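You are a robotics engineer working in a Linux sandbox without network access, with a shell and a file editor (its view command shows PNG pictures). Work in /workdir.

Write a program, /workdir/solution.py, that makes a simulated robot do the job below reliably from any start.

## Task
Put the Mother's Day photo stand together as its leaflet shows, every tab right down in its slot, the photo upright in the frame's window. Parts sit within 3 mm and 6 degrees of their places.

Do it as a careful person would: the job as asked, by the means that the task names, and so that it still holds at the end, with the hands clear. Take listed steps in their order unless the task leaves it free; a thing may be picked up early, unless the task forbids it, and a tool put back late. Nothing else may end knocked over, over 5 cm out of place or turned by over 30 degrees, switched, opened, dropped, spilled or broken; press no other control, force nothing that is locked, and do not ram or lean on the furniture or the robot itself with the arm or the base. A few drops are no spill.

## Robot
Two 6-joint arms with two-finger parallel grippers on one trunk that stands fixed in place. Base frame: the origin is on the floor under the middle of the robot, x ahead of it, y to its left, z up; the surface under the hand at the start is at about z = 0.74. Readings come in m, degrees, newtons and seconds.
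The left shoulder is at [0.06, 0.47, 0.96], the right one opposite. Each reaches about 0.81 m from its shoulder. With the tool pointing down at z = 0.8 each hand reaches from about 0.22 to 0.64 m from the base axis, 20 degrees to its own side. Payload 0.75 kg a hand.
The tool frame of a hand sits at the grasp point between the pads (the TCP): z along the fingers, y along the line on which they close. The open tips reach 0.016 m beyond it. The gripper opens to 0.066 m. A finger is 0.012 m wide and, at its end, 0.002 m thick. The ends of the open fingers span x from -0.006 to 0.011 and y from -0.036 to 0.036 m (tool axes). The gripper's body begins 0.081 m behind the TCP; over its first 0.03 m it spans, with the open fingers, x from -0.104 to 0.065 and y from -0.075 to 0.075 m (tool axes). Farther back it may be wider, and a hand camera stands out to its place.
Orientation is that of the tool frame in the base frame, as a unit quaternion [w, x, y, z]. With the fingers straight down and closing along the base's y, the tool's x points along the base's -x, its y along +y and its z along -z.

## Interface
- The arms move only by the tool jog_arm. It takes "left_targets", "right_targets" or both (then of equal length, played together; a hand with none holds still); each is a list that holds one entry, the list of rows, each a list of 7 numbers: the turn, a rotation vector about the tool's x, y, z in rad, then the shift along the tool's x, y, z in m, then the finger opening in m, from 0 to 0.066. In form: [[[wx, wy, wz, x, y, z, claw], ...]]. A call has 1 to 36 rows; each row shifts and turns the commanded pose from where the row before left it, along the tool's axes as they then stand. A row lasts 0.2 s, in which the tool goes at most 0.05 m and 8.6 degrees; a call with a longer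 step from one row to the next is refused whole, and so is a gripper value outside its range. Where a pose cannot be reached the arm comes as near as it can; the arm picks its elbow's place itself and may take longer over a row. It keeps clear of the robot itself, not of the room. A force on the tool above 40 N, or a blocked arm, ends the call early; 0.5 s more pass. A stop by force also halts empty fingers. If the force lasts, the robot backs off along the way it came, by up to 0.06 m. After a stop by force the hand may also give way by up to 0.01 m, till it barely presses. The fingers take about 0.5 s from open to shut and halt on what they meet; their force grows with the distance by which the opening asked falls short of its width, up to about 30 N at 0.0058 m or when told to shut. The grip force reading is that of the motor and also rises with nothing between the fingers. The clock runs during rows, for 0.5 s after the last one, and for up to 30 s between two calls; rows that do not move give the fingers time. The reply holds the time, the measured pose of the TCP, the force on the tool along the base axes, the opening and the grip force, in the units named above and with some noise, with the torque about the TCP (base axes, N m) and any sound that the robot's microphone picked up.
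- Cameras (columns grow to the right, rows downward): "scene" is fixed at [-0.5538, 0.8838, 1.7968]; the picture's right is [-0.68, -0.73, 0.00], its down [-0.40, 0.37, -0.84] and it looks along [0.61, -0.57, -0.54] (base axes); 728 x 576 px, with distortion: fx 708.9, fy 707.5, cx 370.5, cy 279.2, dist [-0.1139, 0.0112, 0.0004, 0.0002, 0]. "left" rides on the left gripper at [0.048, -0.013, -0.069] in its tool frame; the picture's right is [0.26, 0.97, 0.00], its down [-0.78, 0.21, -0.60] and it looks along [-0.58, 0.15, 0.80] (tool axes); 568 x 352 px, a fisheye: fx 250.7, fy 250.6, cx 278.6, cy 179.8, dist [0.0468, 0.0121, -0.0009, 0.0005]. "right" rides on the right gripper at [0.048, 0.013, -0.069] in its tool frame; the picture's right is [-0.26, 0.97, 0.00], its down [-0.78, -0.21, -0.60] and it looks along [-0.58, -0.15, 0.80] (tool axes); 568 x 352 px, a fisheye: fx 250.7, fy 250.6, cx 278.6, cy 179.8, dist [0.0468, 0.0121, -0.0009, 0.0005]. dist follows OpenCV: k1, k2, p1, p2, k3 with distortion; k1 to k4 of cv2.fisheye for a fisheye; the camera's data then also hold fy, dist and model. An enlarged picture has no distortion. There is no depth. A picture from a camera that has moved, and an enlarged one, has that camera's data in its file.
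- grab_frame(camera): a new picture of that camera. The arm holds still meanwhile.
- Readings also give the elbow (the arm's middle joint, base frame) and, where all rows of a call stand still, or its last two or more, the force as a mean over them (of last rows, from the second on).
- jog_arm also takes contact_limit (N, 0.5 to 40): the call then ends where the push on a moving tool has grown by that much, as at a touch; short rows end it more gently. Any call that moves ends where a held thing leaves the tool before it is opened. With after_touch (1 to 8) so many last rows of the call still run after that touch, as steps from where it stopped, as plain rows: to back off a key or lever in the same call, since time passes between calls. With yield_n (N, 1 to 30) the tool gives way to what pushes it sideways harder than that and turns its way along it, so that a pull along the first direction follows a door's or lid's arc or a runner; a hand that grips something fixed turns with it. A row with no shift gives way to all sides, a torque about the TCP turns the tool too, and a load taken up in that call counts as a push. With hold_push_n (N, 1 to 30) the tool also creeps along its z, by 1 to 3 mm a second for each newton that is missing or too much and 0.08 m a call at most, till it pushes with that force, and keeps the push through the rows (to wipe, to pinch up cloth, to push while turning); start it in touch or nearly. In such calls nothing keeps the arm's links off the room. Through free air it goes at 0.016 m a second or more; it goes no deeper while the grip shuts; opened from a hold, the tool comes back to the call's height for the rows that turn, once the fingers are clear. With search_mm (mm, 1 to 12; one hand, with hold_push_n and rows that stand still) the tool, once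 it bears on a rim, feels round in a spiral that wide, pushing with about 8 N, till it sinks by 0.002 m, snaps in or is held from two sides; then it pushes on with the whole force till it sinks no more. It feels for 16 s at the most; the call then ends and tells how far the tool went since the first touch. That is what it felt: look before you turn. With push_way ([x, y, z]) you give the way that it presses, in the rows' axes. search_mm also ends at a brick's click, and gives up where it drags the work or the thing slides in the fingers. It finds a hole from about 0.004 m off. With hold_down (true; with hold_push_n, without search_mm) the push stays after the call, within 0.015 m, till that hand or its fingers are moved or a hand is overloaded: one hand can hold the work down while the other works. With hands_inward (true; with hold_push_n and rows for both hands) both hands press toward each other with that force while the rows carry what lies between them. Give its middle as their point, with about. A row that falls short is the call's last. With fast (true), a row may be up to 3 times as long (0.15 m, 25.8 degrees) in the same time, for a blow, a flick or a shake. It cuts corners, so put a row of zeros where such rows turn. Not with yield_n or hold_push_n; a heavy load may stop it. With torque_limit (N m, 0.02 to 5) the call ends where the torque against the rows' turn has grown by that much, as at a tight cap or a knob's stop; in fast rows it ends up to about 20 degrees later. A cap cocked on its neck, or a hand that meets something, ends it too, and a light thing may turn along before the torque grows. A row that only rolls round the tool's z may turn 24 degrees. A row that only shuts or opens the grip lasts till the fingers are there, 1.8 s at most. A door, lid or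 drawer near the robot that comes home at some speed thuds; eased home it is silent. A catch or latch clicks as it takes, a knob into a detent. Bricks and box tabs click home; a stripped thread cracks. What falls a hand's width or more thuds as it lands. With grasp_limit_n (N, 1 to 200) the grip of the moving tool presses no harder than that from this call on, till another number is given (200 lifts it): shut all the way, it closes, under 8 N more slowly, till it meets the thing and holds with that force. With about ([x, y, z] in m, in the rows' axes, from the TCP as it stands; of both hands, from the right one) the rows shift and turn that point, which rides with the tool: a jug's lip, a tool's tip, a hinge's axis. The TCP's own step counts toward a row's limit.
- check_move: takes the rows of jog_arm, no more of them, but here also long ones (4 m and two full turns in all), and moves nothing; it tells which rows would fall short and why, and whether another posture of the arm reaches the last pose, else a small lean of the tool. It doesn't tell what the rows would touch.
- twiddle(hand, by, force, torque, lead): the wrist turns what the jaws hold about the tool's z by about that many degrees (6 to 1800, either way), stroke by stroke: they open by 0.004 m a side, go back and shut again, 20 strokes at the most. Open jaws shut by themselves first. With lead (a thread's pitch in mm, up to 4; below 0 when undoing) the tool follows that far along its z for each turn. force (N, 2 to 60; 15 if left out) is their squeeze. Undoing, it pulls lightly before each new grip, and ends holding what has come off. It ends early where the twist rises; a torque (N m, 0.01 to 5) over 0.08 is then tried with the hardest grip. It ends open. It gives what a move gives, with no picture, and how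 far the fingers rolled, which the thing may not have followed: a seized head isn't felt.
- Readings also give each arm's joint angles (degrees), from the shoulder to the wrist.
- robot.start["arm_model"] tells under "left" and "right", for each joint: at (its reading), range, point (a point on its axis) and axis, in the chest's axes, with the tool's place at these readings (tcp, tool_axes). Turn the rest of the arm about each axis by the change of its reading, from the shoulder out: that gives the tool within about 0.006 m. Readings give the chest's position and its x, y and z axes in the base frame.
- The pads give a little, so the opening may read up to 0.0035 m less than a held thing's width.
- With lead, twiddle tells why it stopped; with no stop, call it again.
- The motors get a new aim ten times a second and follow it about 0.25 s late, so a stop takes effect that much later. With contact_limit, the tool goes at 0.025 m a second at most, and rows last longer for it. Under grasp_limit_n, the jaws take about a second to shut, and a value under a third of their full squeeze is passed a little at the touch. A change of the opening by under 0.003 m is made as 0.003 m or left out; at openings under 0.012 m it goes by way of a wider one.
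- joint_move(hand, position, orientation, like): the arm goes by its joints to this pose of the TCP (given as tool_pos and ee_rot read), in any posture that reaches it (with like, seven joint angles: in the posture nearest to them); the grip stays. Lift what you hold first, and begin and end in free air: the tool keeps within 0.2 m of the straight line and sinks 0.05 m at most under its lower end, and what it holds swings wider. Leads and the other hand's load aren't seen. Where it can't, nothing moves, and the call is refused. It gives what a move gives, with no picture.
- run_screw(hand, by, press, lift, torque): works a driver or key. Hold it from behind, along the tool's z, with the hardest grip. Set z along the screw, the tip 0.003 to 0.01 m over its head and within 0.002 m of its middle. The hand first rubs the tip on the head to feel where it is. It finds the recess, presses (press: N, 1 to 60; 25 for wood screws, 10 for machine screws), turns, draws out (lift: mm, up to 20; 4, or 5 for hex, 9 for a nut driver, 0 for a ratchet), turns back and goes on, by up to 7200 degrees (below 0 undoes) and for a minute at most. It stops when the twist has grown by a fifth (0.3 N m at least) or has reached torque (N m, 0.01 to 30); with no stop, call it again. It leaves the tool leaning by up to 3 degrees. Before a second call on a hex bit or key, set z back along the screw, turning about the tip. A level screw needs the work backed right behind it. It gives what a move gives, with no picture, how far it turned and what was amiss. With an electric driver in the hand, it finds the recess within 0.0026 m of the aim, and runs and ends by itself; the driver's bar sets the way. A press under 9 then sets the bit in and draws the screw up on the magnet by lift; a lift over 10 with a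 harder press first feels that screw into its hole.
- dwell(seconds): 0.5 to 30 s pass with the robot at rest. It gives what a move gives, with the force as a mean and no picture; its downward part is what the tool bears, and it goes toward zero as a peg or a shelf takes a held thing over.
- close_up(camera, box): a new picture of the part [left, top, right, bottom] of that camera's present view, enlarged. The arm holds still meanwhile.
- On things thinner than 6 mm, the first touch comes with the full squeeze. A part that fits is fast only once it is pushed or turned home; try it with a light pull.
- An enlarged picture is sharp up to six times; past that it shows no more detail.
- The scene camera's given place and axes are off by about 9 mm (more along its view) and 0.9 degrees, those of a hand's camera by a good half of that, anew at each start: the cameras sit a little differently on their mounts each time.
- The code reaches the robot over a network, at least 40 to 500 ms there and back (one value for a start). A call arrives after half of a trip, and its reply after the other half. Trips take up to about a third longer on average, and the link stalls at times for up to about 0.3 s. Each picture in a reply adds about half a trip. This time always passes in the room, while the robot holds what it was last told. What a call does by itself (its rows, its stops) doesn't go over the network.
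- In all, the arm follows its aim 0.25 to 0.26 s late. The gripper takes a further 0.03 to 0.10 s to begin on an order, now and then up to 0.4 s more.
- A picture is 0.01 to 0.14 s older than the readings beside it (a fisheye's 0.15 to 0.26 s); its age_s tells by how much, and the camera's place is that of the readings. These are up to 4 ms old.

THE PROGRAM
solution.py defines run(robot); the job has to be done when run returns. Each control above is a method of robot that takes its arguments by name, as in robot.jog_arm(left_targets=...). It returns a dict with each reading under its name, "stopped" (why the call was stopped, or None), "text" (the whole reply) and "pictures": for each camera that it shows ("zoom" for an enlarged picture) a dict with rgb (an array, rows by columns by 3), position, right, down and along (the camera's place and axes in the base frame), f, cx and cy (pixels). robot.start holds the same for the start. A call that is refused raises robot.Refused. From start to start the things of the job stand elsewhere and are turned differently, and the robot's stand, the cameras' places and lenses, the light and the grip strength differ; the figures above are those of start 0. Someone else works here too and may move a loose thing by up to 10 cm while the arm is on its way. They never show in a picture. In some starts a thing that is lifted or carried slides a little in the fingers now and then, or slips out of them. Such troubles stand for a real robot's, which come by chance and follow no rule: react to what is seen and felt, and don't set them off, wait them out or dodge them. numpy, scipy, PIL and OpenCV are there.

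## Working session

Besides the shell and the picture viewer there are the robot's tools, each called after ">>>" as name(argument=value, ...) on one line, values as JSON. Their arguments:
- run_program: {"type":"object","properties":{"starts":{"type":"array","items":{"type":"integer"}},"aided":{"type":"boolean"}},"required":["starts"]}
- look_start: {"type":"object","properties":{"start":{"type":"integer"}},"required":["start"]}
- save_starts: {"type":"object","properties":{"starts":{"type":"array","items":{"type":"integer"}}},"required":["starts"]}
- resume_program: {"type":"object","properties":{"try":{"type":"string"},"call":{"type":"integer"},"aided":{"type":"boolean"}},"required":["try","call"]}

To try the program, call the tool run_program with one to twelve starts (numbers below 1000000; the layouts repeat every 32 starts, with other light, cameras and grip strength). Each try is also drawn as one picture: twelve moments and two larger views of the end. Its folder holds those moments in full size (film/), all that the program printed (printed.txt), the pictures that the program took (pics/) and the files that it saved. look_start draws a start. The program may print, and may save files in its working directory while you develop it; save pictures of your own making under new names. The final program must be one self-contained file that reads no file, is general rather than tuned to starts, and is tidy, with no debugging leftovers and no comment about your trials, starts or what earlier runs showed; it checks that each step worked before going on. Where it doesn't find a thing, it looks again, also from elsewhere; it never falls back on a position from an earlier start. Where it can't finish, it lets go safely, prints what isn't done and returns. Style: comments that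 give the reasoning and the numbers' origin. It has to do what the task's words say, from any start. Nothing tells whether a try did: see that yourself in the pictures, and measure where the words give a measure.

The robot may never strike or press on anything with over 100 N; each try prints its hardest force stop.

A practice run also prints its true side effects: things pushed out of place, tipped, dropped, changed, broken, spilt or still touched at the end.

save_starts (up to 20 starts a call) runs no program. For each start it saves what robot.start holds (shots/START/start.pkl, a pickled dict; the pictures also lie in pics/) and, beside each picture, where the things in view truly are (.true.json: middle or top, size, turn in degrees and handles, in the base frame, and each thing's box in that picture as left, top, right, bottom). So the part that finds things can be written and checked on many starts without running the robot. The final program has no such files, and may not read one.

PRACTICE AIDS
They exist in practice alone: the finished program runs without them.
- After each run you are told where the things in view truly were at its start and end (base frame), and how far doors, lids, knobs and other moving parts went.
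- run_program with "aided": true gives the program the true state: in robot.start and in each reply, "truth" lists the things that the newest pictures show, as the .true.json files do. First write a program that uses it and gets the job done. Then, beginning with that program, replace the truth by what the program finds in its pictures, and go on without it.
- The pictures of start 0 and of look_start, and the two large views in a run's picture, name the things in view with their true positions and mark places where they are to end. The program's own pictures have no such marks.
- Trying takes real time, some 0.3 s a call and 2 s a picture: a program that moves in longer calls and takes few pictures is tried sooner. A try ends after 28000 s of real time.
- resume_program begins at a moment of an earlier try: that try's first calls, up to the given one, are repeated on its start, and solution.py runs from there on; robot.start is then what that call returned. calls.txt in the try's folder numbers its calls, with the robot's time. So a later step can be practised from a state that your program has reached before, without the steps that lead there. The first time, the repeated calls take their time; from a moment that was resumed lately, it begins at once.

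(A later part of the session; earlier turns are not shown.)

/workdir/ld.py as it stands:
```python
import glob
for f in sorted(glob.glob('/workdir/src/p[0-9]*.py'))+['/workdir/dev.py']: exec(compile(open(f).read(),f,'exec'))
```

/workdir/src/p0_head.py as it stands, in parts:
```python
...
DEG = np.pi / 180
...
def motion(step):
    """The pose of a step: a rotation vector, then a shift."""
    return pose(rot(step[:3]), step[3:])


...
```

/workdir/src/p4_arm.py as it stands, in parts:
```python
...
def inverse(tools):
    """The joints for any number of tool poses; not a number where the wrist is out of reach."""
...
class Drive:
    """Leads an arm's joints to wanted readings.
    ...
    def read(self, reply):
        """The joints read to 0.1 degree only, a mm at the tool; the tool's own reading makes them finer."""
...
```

```bash
cd /workdir && cat > a.py <<'E'
exec(open('ld.py').read())
def data(run,side,ra,rs):
    d=glob.glob(f'runs/{run}')[0]; L=pickle.load(open(d+'/log.pkl','rb'))[0]
    class R: start=pickle.load(open(d+'/start.pkl','rb'))
    dr=Drive(R,side); C=dr.command; out=[]
    for n,k,o in L:
        if side+'_targets' in k:
            rows=np.array(k[side+'_targets'][0]); 
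            for r in rows: C=C@motion(np.r_[(r[:3]/ra).round()*ra,(r[3:6]/rs).round()*rs])
            q0=dr.joints; dr.read(o); out.append((C,dr.joints,dr.joints-q0,len(rows)))
    return out
for ra in(1e-9,1e-4,1e-3,.01*DEG,.1*DEG):
  for rs in(1e-9,1e-5,1e-4,1e-3):
    D=data('017*','left',ra,rs)[5:]; e=np.array([q-inverse(C) for C,q,_,_ in D])/DEG; m=np.array([x[2] for x in D])/DEG
    print(f'{ra:.1e}',rs,e.std(0),np.array([e[m[:,j]*s>.07,j].std() for j,s in enumerate((-1,1,1,-1,-1,1))]),e[-1])
E
python3 a.py
```

```text
1.0e-09 1e-09 [0.17 0.51 0.22 0.35 0.31 0.27] [0.24 0.2  0.4  0.34 0.44 0.28] [-0.39 -0.51  0.81  0.69 -1.71 -0.01]
1.0e-09 1e-05 [0.17 0.5  0.22 0.36 0.3  0.28] [0.25 0.2  0.38 0.34 0.42 0.28] [-0.42 -0.47  0.63  0.79 -1.62 -0.17]
1.0e-09 0.0001 [0.1  0.54 0.2  0.37 0.17 0.26] [0.16 0.19 0.28 0.29 0.2  0.22] [-0.17 -0.96  0.33  1.19 -0.85 -0.58]
1.0e-09 0.001 [0.28 1.06 1.37 0.91 2.03 1.67] [0.32 1.8  2.65 0.58 3.24 1.92] [  0.65   3.11   9.69  -6.22 -11.77  10.32]
1.0e-04 1e-09 [0.17 0.5  0.23 0.41 0.24 0.31] [0.23 0.22 0.4  0.38 0.29 0.32] [-0.34 -0.32  0.32  1.06 -0.99 -0.26]
1.0e-04 1e-05 [0.17 0.49 0.24 0.42 0.23 0.32] [0.24 0.22 0.41 0.38 0.27 0.34] [-0.37 -0.28  0.15  1.17 -0.9  -0.42]
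1.0e-04 0.0001 [0.1  0.53 0.22 0.43 0.14 0.3 ] [0.15 0.18 0.36 0.32 0.15 0.28] [-0.13 -0.77 -0.15  1.57 -0.13 -0.85]
1.0e-04 0.001 [0.28 1.09 1.27 0.88 1.92 1.63] [0.32 1.87 2.45 0.55 3.04 1.86] [  0.7    3.41   9.06  -6.06 -10.99  10.24]
1.0e-03 1e-09 [0.12 0.51 0.68 0.76 0.89 0.99] [0.13 0.58 1.37 0.79 1.5  1.01] [ 0.15  1.17 -3.63  4.48  5.57 -7.19]
1.0e-03 1e-05 [0.12 0.52 0.71 0.77 0.9  1.02] [0.12 0.59 1.42 0.79 1.52 1.04] [ 0.12  1.19 -3.78  4.62  5.65 -7.37]
1.0e-03 0.0001 [0.21 0.5  0.74 0.85 1.04 1.08] [0.31 0.47 1.5  0.81 1.74 1.08] [ 0.34  0.63 -3.96  5.18  6.35 -7.94]
1.0e-03 0.001 [0.33 1.44 0.69 1.31 0.91 1.33] [0.45 2.51 1.   1.33 1.29 1.55] [ 1.51  5.96  3.61 -5.01 -3.62  5.43]
1.7e-04 1e-09 [0.12 0.49 0.22 0.21 0.21 0.26] [0.14 0.22 0.4  0.29 0.27 0.31] [-0.03 -0.24  0.51 -0.75 -0.85  0.76]
1.7e-04 1e-05 [0.12 0.49 0.22 0.21 0.2  0.26] [0.15 0.23 0.39 0.29 0.25 0.3 ] [-0.06 -0.2   0.33 -0.64 -0.76  0.61]
1.7e-04 0.0001 [0.11 0.52 0.21 0.2  0.14 0.23] [0.15 0.18 0.31 0.26 0.16 0.24] [ 0.18 -0.68  0.04 -0.26  0.01  0.21]
1.7e-04 0.001 [0.28 1.1  1.33 1.19 1.93 1.78] [0.34 1.88 2.58 0.7  3.07 2.05] [  1.12   3.44   9.3   -7.66 -11.02  10.99]
1.7e-03 1e-09 [0.22 0.72 1.82 2.1  2.48 3.16] [0.22 1.05 2.95 1.26 3.69 3.31] [  0.28   2.13  -7.03  11.29  11.02 -15.88]
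1.7e-03 1e-05 [0.22 0.73 1.85 2.12 2.48 3.19] [0.22 1.07 3.   1.26 3.7  3.34] [  0.24   2.14  -7.16  11.47  11.08 -16.11]
1.7e-03 0.0001 [0.29 0.66 1.83 2.18 2.63 3.18] [0.37 0.94 3.02 1.19 3.92 3.34] [  0.46   1.46  -7.19  12.26  11.71 -16.9 ]
1.7e-03 0.001 [0.47 2.01 1.44 0.35 1.5  0.97] [0.55 3.43 2.11 0.46 2.02 1.11] [ 1.9   8.47 -2.1  -1.36  3.31 -0.29]
```

```bash
cd /workdir; python3 - <<'E'
s=open('a.py').read(); s=s[:s.index('for ra in')]; open('q.py','w').write(s)
E
cat > a.py <<'E'
exec(open('q.py').read())
D=data('017*','left',.01*DEG,1e-4)[5:]; e=np.array([q-inverse(C) for C,q,_,_ in D])/DEG; m=np.array([x[2] for x in D])/DEG
for b,j in enumerate((0,2,3,4,5)):
    print('j',j+1,' '.join(f"{m[i,j]*100:.0f}/{e[i,j]*100:.0f}" for i in range(b*20,b*20+20)))
for b in range(5):
    I=range(102+b*10,110+b*10)
    for j in (1,2,4): print('ramp',D[I[0]][3],'j',j+1,' '.join(f"{m[i,j]*100:.0f}/{e[i,j]*100:.0f}" for i in I))
E
python3 a.py
```

```text
j 1 7/6 8/7 0/-1 -1/-1 24/23 20/20 -7/-7 -12/-12 23/23 21/21 -2/-0 -4/-2 36/37 30/32 -8/-5 -8/-6 25/28 27/30 -7/-5 3/6
j 3 0/27 17/42 0/26 0/25 27/52 18/43 -1/23 -29/-6 13/37 16/40 -14/10 -37/-12 45/70 24/49 -35/-11 -45/-20 24/51 19/46 -76/-50 -60/-32
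j 4 28/-51 -19/-99 0/-80 -0/-80 0/-80 0/-80 10/-70 0/-80 0/-79 0/-79 0/-79 0/-79 0/-79 -0/-79 0/-78 0/-78 -10/-89 0/-77 -0/-77 0/-78
j 5 0/8 0/8 0/8 0/8 2/9 0/8 -11/-3 -1/6 31/39 30/38 -1/7 0/8 39/47 41/50 -8/0 0/8 9/18 28/36 -0/9 -8/2
j 6 10/90 0/78 0/78 0/78 0/78 0/78 -40/38 0/76 10/86 0/76 -30/46 -30/46 0/76 0/75 -50/23 -60/12 0/74 10/82 -50/23 -20/54
ramp 1 j 2 13/-86 24/-75 30/-70 25/-75 22/-75 20/-77 28/-69 36/-59
ramp 1 j 3 -6/33 2/41 4/42 -3/34 -1/32 3/37 -4/29 -4/28
ramp 1 j 5 1/-1 -7/-8 3/1 -4/-4 2/2 2/1 5/4 9/10
ramp 3 j 2 10/-91 9/-95 24/-81 18/-88 30/-77 45/-64 40/-70 34/-79
ramp 3 j 3 2/32 3/35 -3/31 -4/33 -4/33 -0/39 1/42 -2/42
ramp 3 j 5 1/11 2/11 -3/6 4/13 4/14 2/11 0/9 -3/6
ramp 6 j 2 23/-79 15/-82 2/-89 2/-84 15/-67 2/-76 1/-72 2/-65
ramp 6 j 3 -25/-6 -1/10 12/13 1/-7 1/-15 26/2 18/-14 -3/-45
ramp 6 j 5 22/42 1/23 -20/6 -10/18 -1/29 -23/9 -41/-6 7/45
ramp 12 j 2 9/-75 10/-76 14/-77 29/-66 28/-73 30/-75 47/-64 57/-60
ramp 12 j 3 13/10 3/5 3/13 -6/13 6/35 -7/32 4/53 -8/51
ramp 12 j 5 -21/8 -15/21 -29/13 -23/23 -26/25 -43/12 -48/10 -26/35
ramp 24 j 2 34/-65 32/-64 15/-78 11/-81 5/-87 26/-68 28/-70 35/-68
ramp 24 j 3 0/21 -1/2 2/-13 12/-20 43/-3 61/3 62/-3 73/4
ramp 24 j 5 -41/22 -38/40 -80/13 -89/19 -113/9 -113/21 -138/8 -155/1
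```

```bash
cd /workdir && ls && wc -l src/*.py
```

```text
a.py
b1.py
b2.py
boot.py
build.py
dev.py
ed.py
fing.pkl
k.py
kitp.py
ld.py
m1.py
m10.py
m11.py
m12.py
m13.py
m14.py
m15.py
m2.py
m3.py
m4.py
m5.py
m6.py
m7.py
m8.py
m9.py
n.sh
p.pkl
pics
poses.pkl
poses2.pkl
poses3.pkl
q.py
replay.py
runs
shots
solution.py
src
start0
stitch.py
sysid.pkl
t1.py
t2.py
t3.py
t4.py
tools.py
v.py
view
   18 src/e1.py
   24 src/e2.py
   18 src/e3.py
   32 src/e4.py
   22 src/e5.py
   65 src/exp2.py
   20 src/exp_lib.py
   24 src/kin0.py
   78 src/p0_head.py
  171 src/p1_shapes.py
  202 src/p2_kit.py
  381 src/p3_vision.py
  308 src/p4_arm.py
  135 src/p5_plan.py
  155 src/p6_bench.py
  116 src/p7_job.py
   23 src/x1.py
   68 src/z_dev.py
 1860 total
```

```bash
cd /workdir && cat src/p0_head.py src/p1_shapes.py src/p2_kit.py
```

```text
"""Puts the Mother's Day photo stand together."""
import functools
import itertools

import cv2
import numpy as np
from scipy.optimize import least_squares
from scipy.spatial import ConvexHull
from scipy.spatial.transform import Rotation

MM = 1e-3
DEG = np.pi / 180
X, Y, Z = np.eye(3)


class Trouble(Exception):
    """A step did not go as it should."""


# ---------------------------------------------------------------- poses

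def pose(turn=None, at=(0, 0, 0)):
    """A 4x4 pose from a rotation matrix and a position."""
    out = np.eye(4)
    if turn is not None:
        out[:3, :3] = turn
    out[:3, 3] = at
    return out


def shift(by):
    return pose(None, by)


def rot(vector):
    """The rotation matrix of a rotation vector."""
    return cv2.Rodrigues(np.asarray(vector, float))[0]


def rotvec(turn):
    return Rotation.from_matrix(turn[:3, :3]).as_rotvec()


def motion(step):
    """The pose of a step: a rotation vector, then a shift."""
    return pose(rot(step[:3]), step[3:])


def step_of(frame):
    return np.r_[rotvec(frame), frame[:3, 3]]


def inv(frame):
    return pose(frame[:3, :3].T, -frame[:3, :3].T @ frame[:3, 3])


def apply(frame, points):
    return np.asarray(points) @ frame[:3, :3].T + frame[:3, 3]


def norm(vectors):
    return np.linalg.norm(vectors, axis=-1)


def unit(vectors):
    return vectors / (norm(vectors)[..., None] + 1e-12)


def spread(degrees, mm):
    """The covariance of a step with these standard deviations."""
    return np.diag(np.r_[np.ones(3) * degrees * DEG, np.ones(3) * mm * MM] ** 2)


def adjoint(frame):
    """Takes a small step given in the frame's axes to the axes that the frame is given in."""
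    turn = frame[:3, :3]
    return np.block([[turn, np.zeros((3, 3))], [np.cross(frame[:3, 3], turn.T).T, turn]])


# ---------------------------------------------------------------- shapes

# What the surfaces look like under white light (red, green, blue), read off close-ups.
COLOURS = {
    'unknown': (128, 128, 128), 'mat': (153, 165, 169), 'table': (200, 164, 111), 'wood': (159, 131, 91),
    'mint': (190, 220, 194), 'flutes': (66, 57, 40), 'card': (98, 77, 51), 'teal': (23, 43, 45),
    'red': (135, 52, 50), 'pink': (149, 89, 103), 'navy': (34, 31, 40), 'gold': (116, 87, 34),
    'straw': (169, 149, 105), 'soil': (91, 73, 60), 'box': (116, 113, 106), 'paper': (200, 195, 181),
    'green': (52, 78, 42)}
PAINT = {name: index for index, name in enumerate(COLOURS)}


class Solid:
    """The convex hull of some points, given in mm. Without a colour it is a hole."""

    def __init__(self, points, colour=None):
        self.points = np.asarray(points, float) * MM
        self.paint = PAINT[colour] if colour else -1
        hull = ConvexHull(self.points)
        self.triangles, self.normals = self.points[hull.simplices], hull.equations[:, :3]
        self.planes = hull.equations[np.unique(hull.equations.round(5), axis=0, return_index=True)[1]]
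        self.edges = []
        for face, neighbours in enumerate(hull.neighbors):
            for corner, other in enumerate(neighbours):
                normals = hull.equations[[face, other], :3]
                if other > face and normals[0] @ normals[1] < 0.9999:
                    self.edges.append(np.r_[self.points[np.delete(hull.simplices[face], corner)], normals])


def block(xs, ys, zs, colour=None):
    return Solid(list(itertools.product(xs, ys, zs)), colour)


def span(middle, size):
    return middle - size / 2, middle + size / 2


def plate(thickness, outline, colour=None):
    """A convex outline of (y, z) points, drawn out along x."""
    return Solid([(x, y, z) for x in span(0, thickness) for y, z in outline], colour)


def mirrored(half):
    return [(side * y, z) for y, z in half for side in (1, -1)]


def circle(radius, sides):
    """A polygon that runs as far outside the circle as inside it."""
    angles = (np.arange(sides) + 0.5) * 2 * np.pi / sides
    return np.c_[np.cos(angles), np.sin(angles)] * radius * 3 / (1 + 2 * np.cos(np.pi / sides))


def lathe(profile, colour=None, sides=16, x=0, y=0):
    """A convex profile of (radius, z) points, turned about z."""
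    return Solid([(x + u, y + v, z) for radius, z in profile for u, v in circle(radius, sides)], colour)


class Shape:
    """A union of solids less some holes. `marks` are points along all edges, `pitch` mm apart, and `margin`
    is how many mm other things should keep off the shape."""

    def __init__(self, *parts, pitch=1.5, margin=0):
        self.pitch, self.margin = pitch * MM, margin * MM
        self.solids = [part for part in parts if part.paint >= 0]
        parts = self.solids + [part for part in parts if part.paint < 0]
        self.planes = np.vstack([part.planes for part in parts])
        self.first = np.cumsum([0] + [len(part.planes) for part in parts])
        self.paints = np.array([solid.paint for solid in self.solids])
        self.corners = np.vstack([solid.points for solid in self.solids])
        self.low, self.high = self.corners.min(0), self.corners.max(0)
        marks = []
        for start, end, *normals in (edge for part in parts for edge in part.edges):
            count = int(np.ceil(norm(end - start) / self.pitch))
            marks += [(start + (end - start) * (i + 0.5) / count, unit(end - start), *normals)
                      for i in range(count)]
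        self.marks = np.array(marks)

    def cast(self, origin, rays):
        """Distance, paint and surface normal where each ray first meets the shape."""
        slope = rays @ self.planes[:, :3].T + 1e-12
        meet = -(self.planes[:, :3] @ origin + self.planes[:, 3]) / slope
        enter = np.maximum.reduceat(np.where(slope < 0, meet, -9), self.first[:-1], axis=1)
        leave = np.minimum.reduceat(np.where(slope > 0, meet, 9), self.first[:-1], axis=1)
        count = len(self.solids)
        depth = enter[:, :count]
        for hole in range(count, enter.shape[1]):
            inside = (enter[:, [hole]] - 1e-6 < depth) & (depth < leave[:, [hole]])
            depth = np.where(inside, leave[:, [hole]], depth)
        depth = np.where((depth > 0) & (depth < leave[:, :count] - 1e-6), depth, 9)
        nearest = depth.min(1)
        face = np.abs(meet - nearest[:, None]).argmin(1)
        facing = -np.sign(slope[np.arange(len(rays)), face])
        return nearest, self.paints[depth.argmin(1)], self.planes[face, :3] * facing[:, None]

    def distance(self, points):
        """A lower bound of each point's distance from the solids."""
        count = len(self.solids)
        planes = self.planes[:self.first[count]]
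        return np.maximum.reduceat(points @ planes[:, :3].T + planes[:, 3], self.first[:count], axis=1).min(1)

    def skin(self):
        """Points spread evenly over the surface, two pitches apart, with their normals and paints."""
        points, normals, paints = [], [], []
        for solid in self.solids:
            first, sides = solid.triangles[:, 0], solid.triangles[:, 1:] - solid.triangles[:, :1]
            area = np.cumsum(norm(np.cross(sides[:, 0], sides[:, 1]))) / 2 / (2 * self.pitch) ** 2
            face = np.searchsorted(area, np.arange(0.5, area[-1]))
            share = np.outer(np.arange(len(face)) + 0.5, (0.7549, 0.5698)) % 1  # fills a square evenly
            share = np.where(share.sum(1, keepdims=True) > 1, 1 - share, share)
            points.append(first[face] + (share[..., None] * sides[face]).sum(1))
            normals.append(solid.normals[face])
            paints += [solid.paint] * len(face)
        points, normals = np.vstack(points), np.vstack(normals)
        outer = self.distance(points + normals * 1e-5) > 0
        return points[outer], normals[outer], np.array(paints)[outer]

    def dots(self):
        """The points by which the shape's distance from others is judged."""
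        points = np.r_[self.corners, self.marks[:, 0], self.skin[0]]
        return points[np.unique(points // (2 * self.pitch), axis=0, return_index=True)[1]]


class Body:
    """A shape at a pose in the board's frame."""

    def __init__(self, name, shape, at):
        self.name, self.shape = name, shape
        self.put(at)

    def put(self, at):
        self.pose, corners = at, apply(at, self.shape.corners)
        self.low, self.high = corners.min(0) - self.shape.margin, corners.max(0) + self.shape.margin


def clearance(movers, obstacles, most=0.015):
    """The least gap between two sets of bodies beyond their margins, or `most` if it is wider than that."""
    lows, highs = (np.array([getattr(body, end) for body in obstacles]) for end in ('low', 'high'))
    for mover in movers:
        for index in np.flatnonzero(np.maximum(lows - mover.high, mover.low - highs).max(1) < most):
            shape = obstacles[index].shape
            margin = mover.shape.margin + shape.margin
            dots = apply(inv(obstacles[index].pose) @ mover.pose, mover.shape.dots)
            outside = np.maximum(shape.low - dots, dots - shape.high).clip(0)
            outside = np.sqrt(outside ** 2 @ np.ones(3))
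            near = outside <= max(most + margin, 0)
            if near.any():
                gaps = np.maximum(shape.distance(dots[near]), np.where(outside > 0, outside, -9)[near])
                most = min(most, gaps.min() - margin)
    return most


def cast(bodies, origin, rays):
    """Distance (9 for none), paint, normal and body index of what each ray meets."""
    depth, paint = np.full(len(rays), 9.0), np.zeros(len(rays), int)
    normal, owner = np.zeros((len(rays), 3)), np.full(len(rays), -1)
    for index, body in enumerate(bodies):
        start, local = apply(inv(body.pose), origin), rays @ body.pose[:3, :3] + 1e-12
        low, high = (body.shape.low - start) / local, (body.shape.high - start) / local
        enter = np.maximum(np.minimum(low, high).max(1), 0)
        near = np.flatnonzero((enter < np.maximum(low, high).min(1)) & (enter < depth))
        if len(near):
            far, paints, normals = body.shape.cast(start, local[near])
            front = far < depth[near]
            hit = near[front]
            depth[hit], paint[hit], owner[hit] = far[front], paints[front], index
            normal[hit] = normals[front] @ body.pose[:3, :3].T
    return depth, paint, normal, owner



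# ---------------------------------------------------------------- the kit
# All sizes are the kit's own, in mm, measured in close-ups. The board's frame has its origin on the floor
# under the middle of the slotted base, x toward the leaflet and z up.

TABLE_TOP, MAT_TOP, RACK_TOP = 740, 749, 763
TAB = 13

# Middle and size, along x and y.
SLOTS = {
    'strut': (34, 55, 22.45, 7.2), 'frame': (8, 55, 10.95, 60.45), 'dress': (22, -60, 7.15, 26.45),
    'left': (-35, 93, 6.45, 16.45), 'middle': (-35, 56, 6.45, 16.45), 'right': (-35, 19, 6.45, 16.45),
    'planter': (-31, -87, 24.45, 54.45)}
RACKS = [(-5, -265, 30, 200), (70, -335, 60, 34), (85, -235, 34, 80), (85, 265, 34, 150), (0, 265, 30, 110),
         (-85, 265, 30, 120)]


def slab(x, y, depth, width, zs, colour=None):
    return block(span(x, depth), span(y, width), zs, colour)


def spot(x, y, z):
    return shift(np.array([x, y, z]) * MM)


BOARD = [Body(name, shape, np.eye(4)) for name, shape in [
    ('mat', Shape(slab(-40, 0, 340, 760, (MAT_TOP - 0.02, MAT_TOP), 'mat'),
                  slab(-40, 0, 340, 760, (TABLE_TOP, MAT_TOP - 0.02), 'card'), pitch=5)),
    ('rack', Shape(slab(-90, -265, 26, 160, (MAT_TOP, 767), 'wood'), pitch=2.5)),
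    *[('rack', Shape(slab(*rack, (MAT_TOP, RACK_TOP), 'wood'), pitch=2.5)) for rack in RACKS]]]
ROOM = [Body('table', Shape(block((-250, 590), (-640, 610), (710, TABLE_TOP), 'table'), pitch=500), np.eye(4)),
        Body('wall', Shape(block((-900, 590), (-740, -640), (0, 2000), 'unknown'), pitch=500, margin=10),
             np.eye(4))]

# The white lines on the mat, 50 mm apart: points on them, and the way they run there.
RULES = tuple(np.array(column) for column in zip(
    *[(spot(x, y, MAT_TOP)[:3, 3], Y) for x in range(-190, 130, 50) for y in range(-372, 375, 5)],
    *[(spot(x, y, MAT_TOP)[:3, 3], X) for y in range(-350, 380, 50) for x in range(-202, 125, 5)]))

# An A3 sheet that leans on its stand; the origin is the middle of its lower edge.
LEAFLET = Shape(Solid([(x, y, z) for y in (-210, 210) for x, z in ((0, 0), (135, 265), (137, 265), (2, 0))], 'paper'),
                Solid([(x, y, z) for y in (-205, 205) for x, z in ((3, 0), (137, 260), (193, 0))], 'unknown'),
                pitch=8, margin=6)


def tab(thickness, width, height, colour):
    """A tab with its end at z = 0. Its corners are cut off by 1.5 mm, but nothing leads it in across its thickness."""
    return plate(thickness, mirrored([(width / 2 - 1.5, 0), (width / 2, 1.5), (width / 2, height)]), colour)


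def cutout(thickness, colour, *outlines, shoulder=TAB):
    """Flat convex pieces, with z counted from the shoulder above the tab."""
    return [plate(thickness, [(y, z + shoulder) for y, z in outline], colour) for outline in outlines]


def both_sides(outline):
    return [[(side * y, z) for y, z in outline] for side in (1, -1)]


class Grip:
    """The tool's pose in a part's frame, the part's width there, and how much worse than the best grip it is."""

    def __init__(self, tool, width, cost):
        self.tool, self.width, self.cost = tool, width, cost


class Kind:
    """A kind of part. Its frame has z up, as it stands at last, and the origin at the end that goes in first.

    depth: how far it goes in; carry: how far of that the hand has to lead it; play: how far off along x and y it
    still goes in; turns: how many turns about z leave it the same; squeeze: the grip's force in N;
    aside: how far before its place it is brought down;
    rests: how it lies on a table, as a tilt about y in degrees and the origin's height;
    holds: where to grip it, as a point, the line on which the fingers close, the width there, how far the tips
    reach past the point, and a cost. The fingers may come from any side round that line."""

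    def __init__(self, solids, depth, holds, carry=None, play=(0.25, 1.7), turns=1, squeeze=200, aside=0, rests=()):
        self.shape, self.squeeze, self.play = Shape(*solids), squeeze, np.array(play) * MM
        self.depth, self.carry, self.aside = depth * MM, (carry or depth) * MM, aside * MM
        self.rise = self.carry + 0.025  # how far it goes straight up or down at its places
        self.turns = np.array([pose(rot(Z * 2 * np.pi * i / turns)) for i in range(turns)])
        self.rests = [pose(rot(Y * tilt * DEG), Z * height * MM) for tilt, height in rests]
        self.middle = (self.shape.low + self.shape.high) / 2
        self.grips = []
        for (point, line, width, past, cost), angle in itertools.product(holds, np.arange(-180, 180, 7.5)):
            along = rot(line * angle * DEG) @ -Z
            for side in (1, -1) if turns == 1 else (1,):
                turn = np.c_[np.cross(side * line, along), side * line, along]
                tool = pose(turn, (np.array(point) + along * past) * MM) @ shift(-FINGERTIP)
                self.grips.append(Grip(tool, width * MM, cost + (angle / 100) ** 2))


def rose(stem, colour, rest):
    return Kind([lathe([(1.1, 0), (2, 2), (2, stem)], 'green', 10), lathe([(2, stem), (9.5, stem + 4.5)], 'green'),
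                 lathe([(8.7, stem + 4.5), (10, stem + 18)], colour)], 22,
                [((0, 0, stem + 11), Y, 20, 4, 0), ((0, 0, stem - 9), Y, 4, 3, 2)],
                carry=14, play=(1, 1), turns=24, squeeze=14, rests=[rest])


FINGERTIP = np.array([2.5, 0, 16]) * MM  # the middle of the fingers' ends, in the tool's frame

BASE = Kind(
    [slab(0, 0, 110, 250, (19.98, 20), 'mint'), slab(0, 0, 110, 250, (0, 19.98), 'flutes'),
     *[slab(*slot, (20 - TAB, 20)) for slot in SLOTS.values()]], 0, [])
STRUT = Kind(
    [Solid([(x, y, z) for y in span(0, 6.7) for x, z in outline], 'card') for outline in (
        mirrored([(9.5, 0), (11, 1.5), (11, TAB)]), [(-20, TAB), (18, TAB), (18, 19), (-12, 98), (-20, 98)])],
    TAB, [((-5, 0, 48), Y, 6.7, 5, 0), ((-12, 0, 75), Y, 6.7, 5, 0.4), ((-15, 0, 89), Y, 6.7, 4, 0.7)],
    play=(1.7, 0.25))
FRAME = Kind(
    [tab(10.5, 60, TAB, 'teal'), slab(0, 0, 10.5, 113, (TAB, TAB + 150), 'teal'),
     slab(-2.75, 0, 9, 68.5, (TAB + 23, TAB + 127)), slab(0, 0, 3.5, 80.7, (TAB + 14, TAB + 150))],
    TAB, [((0, y, TAB + 138), X, 10.5, 6, abs(y) / 30) for y in (0, -25, 25)], aside=10)
PHOTO = Kind(
    [tab(2.4, 80, 122, 'paper'), slab(-1.2, 0, 0.04, 73.2, (5, 117), 'unknown')],
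    136, [((0, y, 108), X, 2.4, 6, abs(y) / 30) for y in (0, -25, 25)], carry=92, play=(0.55, 1.8))
CREST = Kind(
    [tab(3.05, 80, 11, 'card'), slab(0, 0, 10.5, 90, (11, 18), 'teal'),
     *cutout(6, 'red', *both_sides([(0, 7), (4.5, 7), *(circle(12, 24) + (11, 30))]), shoulder=11)],
    11, [((0, 0, 35), X, 6, 6, 0), ((0, 15, 42), X, 6, 5, 0.6), ((0, -15, 42), X, 6, 5, 0.6)])
DRESS = Kind(
    [tab(6.7, 26, TAB, 'navy'), lathe([(3, TAB + 158), (3, TAB + 166), (1.8, TAB + 168)], 'wood', 12),
     *cutout(6.7, 'navy', *map(mirrored, (
         [(23, 0), (23, 5), (6.5, 12)], [(6.5, 12), (6.5, 44)],
         [(33.4, 44), (33.3, 57), (31.3, 72), (27, 85), (20.5, 97.5), (12.7, 109)],
         [(12.7, 109), (13.2, 116)], [(13.2, 116), (16.7, 129), (17.7, 136)],
         [(17.7, 136), (22.2, 143), (15, 147.5), (7.3, 150)], [(7.3, 150), (7.3, 158)]))),
     *[slab(-4.8, 0, 3, width, span(TAB + z, 3.6), 'unknown') for width, z in ((60, 49), (24, 109))]],  # pearls
    TAB, [((0, 0, TAB + 75), X, 6.7, 6, 0), ((0, 0, TAB + 130), X, 6.7, 6, 0.6)])
HAT = Kind(
    [lathe([(21.3, 0), (21.3, 2)], 'straw', 32), lathe([(11, 2), (11, 6)], 'pink'),
     lathe([(10.5, 6), (10.5, 12), (8, 16)], 'straw')],
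    10, [((0, 0, 9), Y, 22, 3, 0), ((0, 0, 11), Y, 22, 3, 0.4)], play=(1, 1), turns=24, squeeze=14, rests=[(0, 0)])
LETTER_M = Kind(
    [tab(6, 16, TAB, 'gold'),
     *cutout(6, 'gold', mirrored([(16, 0), (16, 4)]), *both_sides([(9, 4), (16, 4), (16, 32), (9, 32)]),
             *both_sides([(0, 8.5), (9, 21), (9, 32), (8, 32), (0, 19.5)]))],
    TAB, [((0, 0, TAB + 20), Y, 32, 5, 0), ((0, 0, TAB + 27), Y, 32, 4, 0.3), ((0, 0, TAB + 16), X, 6, 4, 0.2)])
LETTER_O = Kind(
    [tab(6, 16, TAB, 'gold'), *cutout(6, 'gold', mirrored([(16, 0), (16, 4)]), circle(15.25, 32) + (0, 17)),
     *cutout(7, None, circle(1, 24) * (7.5, 8.5) + (0, 17))],
    TAB, [((0, 0, TAB + 17), Y, 30.5, 5, 0), ((0, 0, TAB + 29), X, 6, 5, 0.2)])
PLANTER = Kind(
    [tab(24, 54, 18, 'box'), slab(0, 0, 24, 54, (18, 23), 'pink'), slab(0, 0, 24, 54, (23, 27.98), 'box'),
     slab(0, 0, 24, 54, (27.98, 28), 'soil'), *[lathe([(2.3, 6), (2.3, 28)], None, 12, 0, y) for y in (-17, 0, 17)]],
    8, [((0, 0, 21), X, 24, 5, 0), ((0, 0, 20), Y, 54, 5, 0.3)], turns=2, squeeze=14, rests=[(0, 0), (90, 12)])
SHORT_ROSE = rose(34, 'pink', (90, 9))
TALL_ROSE = rose(56, 'red', (83, 1.5))


class Part(Body):
    """A part of the kit, with the socket that it belongs in and the one that it is in."""

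    def __init__(self, name, kind, home, rack=None):
        super().__init__(name, kind.shape, np.eye(4) if rack is None else spot(*rack))
        self.kind, self.home, self.socket = kind, home, None
        self.racked = self.known = rack is not None

    @property
    def middle(self):
        return apply(self.pose, self.kind.middle)


class Socket:
    """A place for a part: its pose in the host's frame when it is about to go in. Without a host it is a place
    on the mat."""

    def __init__(self, host, at):
        self.host, self.at = host, at

    def pose(self, sunk=0.0):
        return self.host.pose @ self.at @ shift(-Z * sunk) if self.host else shift(-Z * min(sunk, 0)) @ self.at


def slot(base, name, yaw=0):
    return Socket(base, spot(*SLOTS[name][:2], 20) @ pose(rot(Z * yaw * DEG)))


def kit():
    """The parts in the leaflet's order. Those that come in a rack stand there as they will in the stand."""
    racked = RACK_TOP - TAB
    base = Part('base', BASE, None, (0, 0, MAT_TOP))
    frame = Part('frame', FRAME, slot(base, 'frame'), (85, 265, racked))
    dress = Part('dress form', DRESS, slot(base, 'dress'), (85, -235, racked))
    planter = Part('planter', PLANTER, slot(base, 'planter'))
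    pocket = Socket(frame, spot(0, 0, TAB + 150))
    return [base,
            Part('strut', STRUT, slot(base, 'strut'), (70, -335, racked)),
            frame,
            Part('photo', PHOTO, pocket, (0, 265, MAT_TOP)),
            Part('heart crest', CREST, pocket, (-85, 265, RACK_TOP - 11)),
            dress,
            Part('hat', HAT, Socket(dress, spot(0, 0, TAB + 168))),
            # The O goes first: there is no room for fingers round it between the two Ms.
            Part('letter O', LETTER_O, slot(base, 'middle'), (-5, -330, racked)),
            Part('left letter M', LETTER_M, slot(base, 'left'), (-5, -265, racked)),
            Part('right letter M', LETTER_M, slot(base, 'right'), (-5, -200, racked)),
            planter,
            Part('left short rose', SHORT_ROSE, Socket(planter, spot(0, 17, 28))),
            Part('right short rose', SHORT_ROSE, Socket(planter, spot(0, -17, 28))),
            Part('tall rose', TALL_ROSE, Socket(planter, spot(0, 0, 28)))]
```

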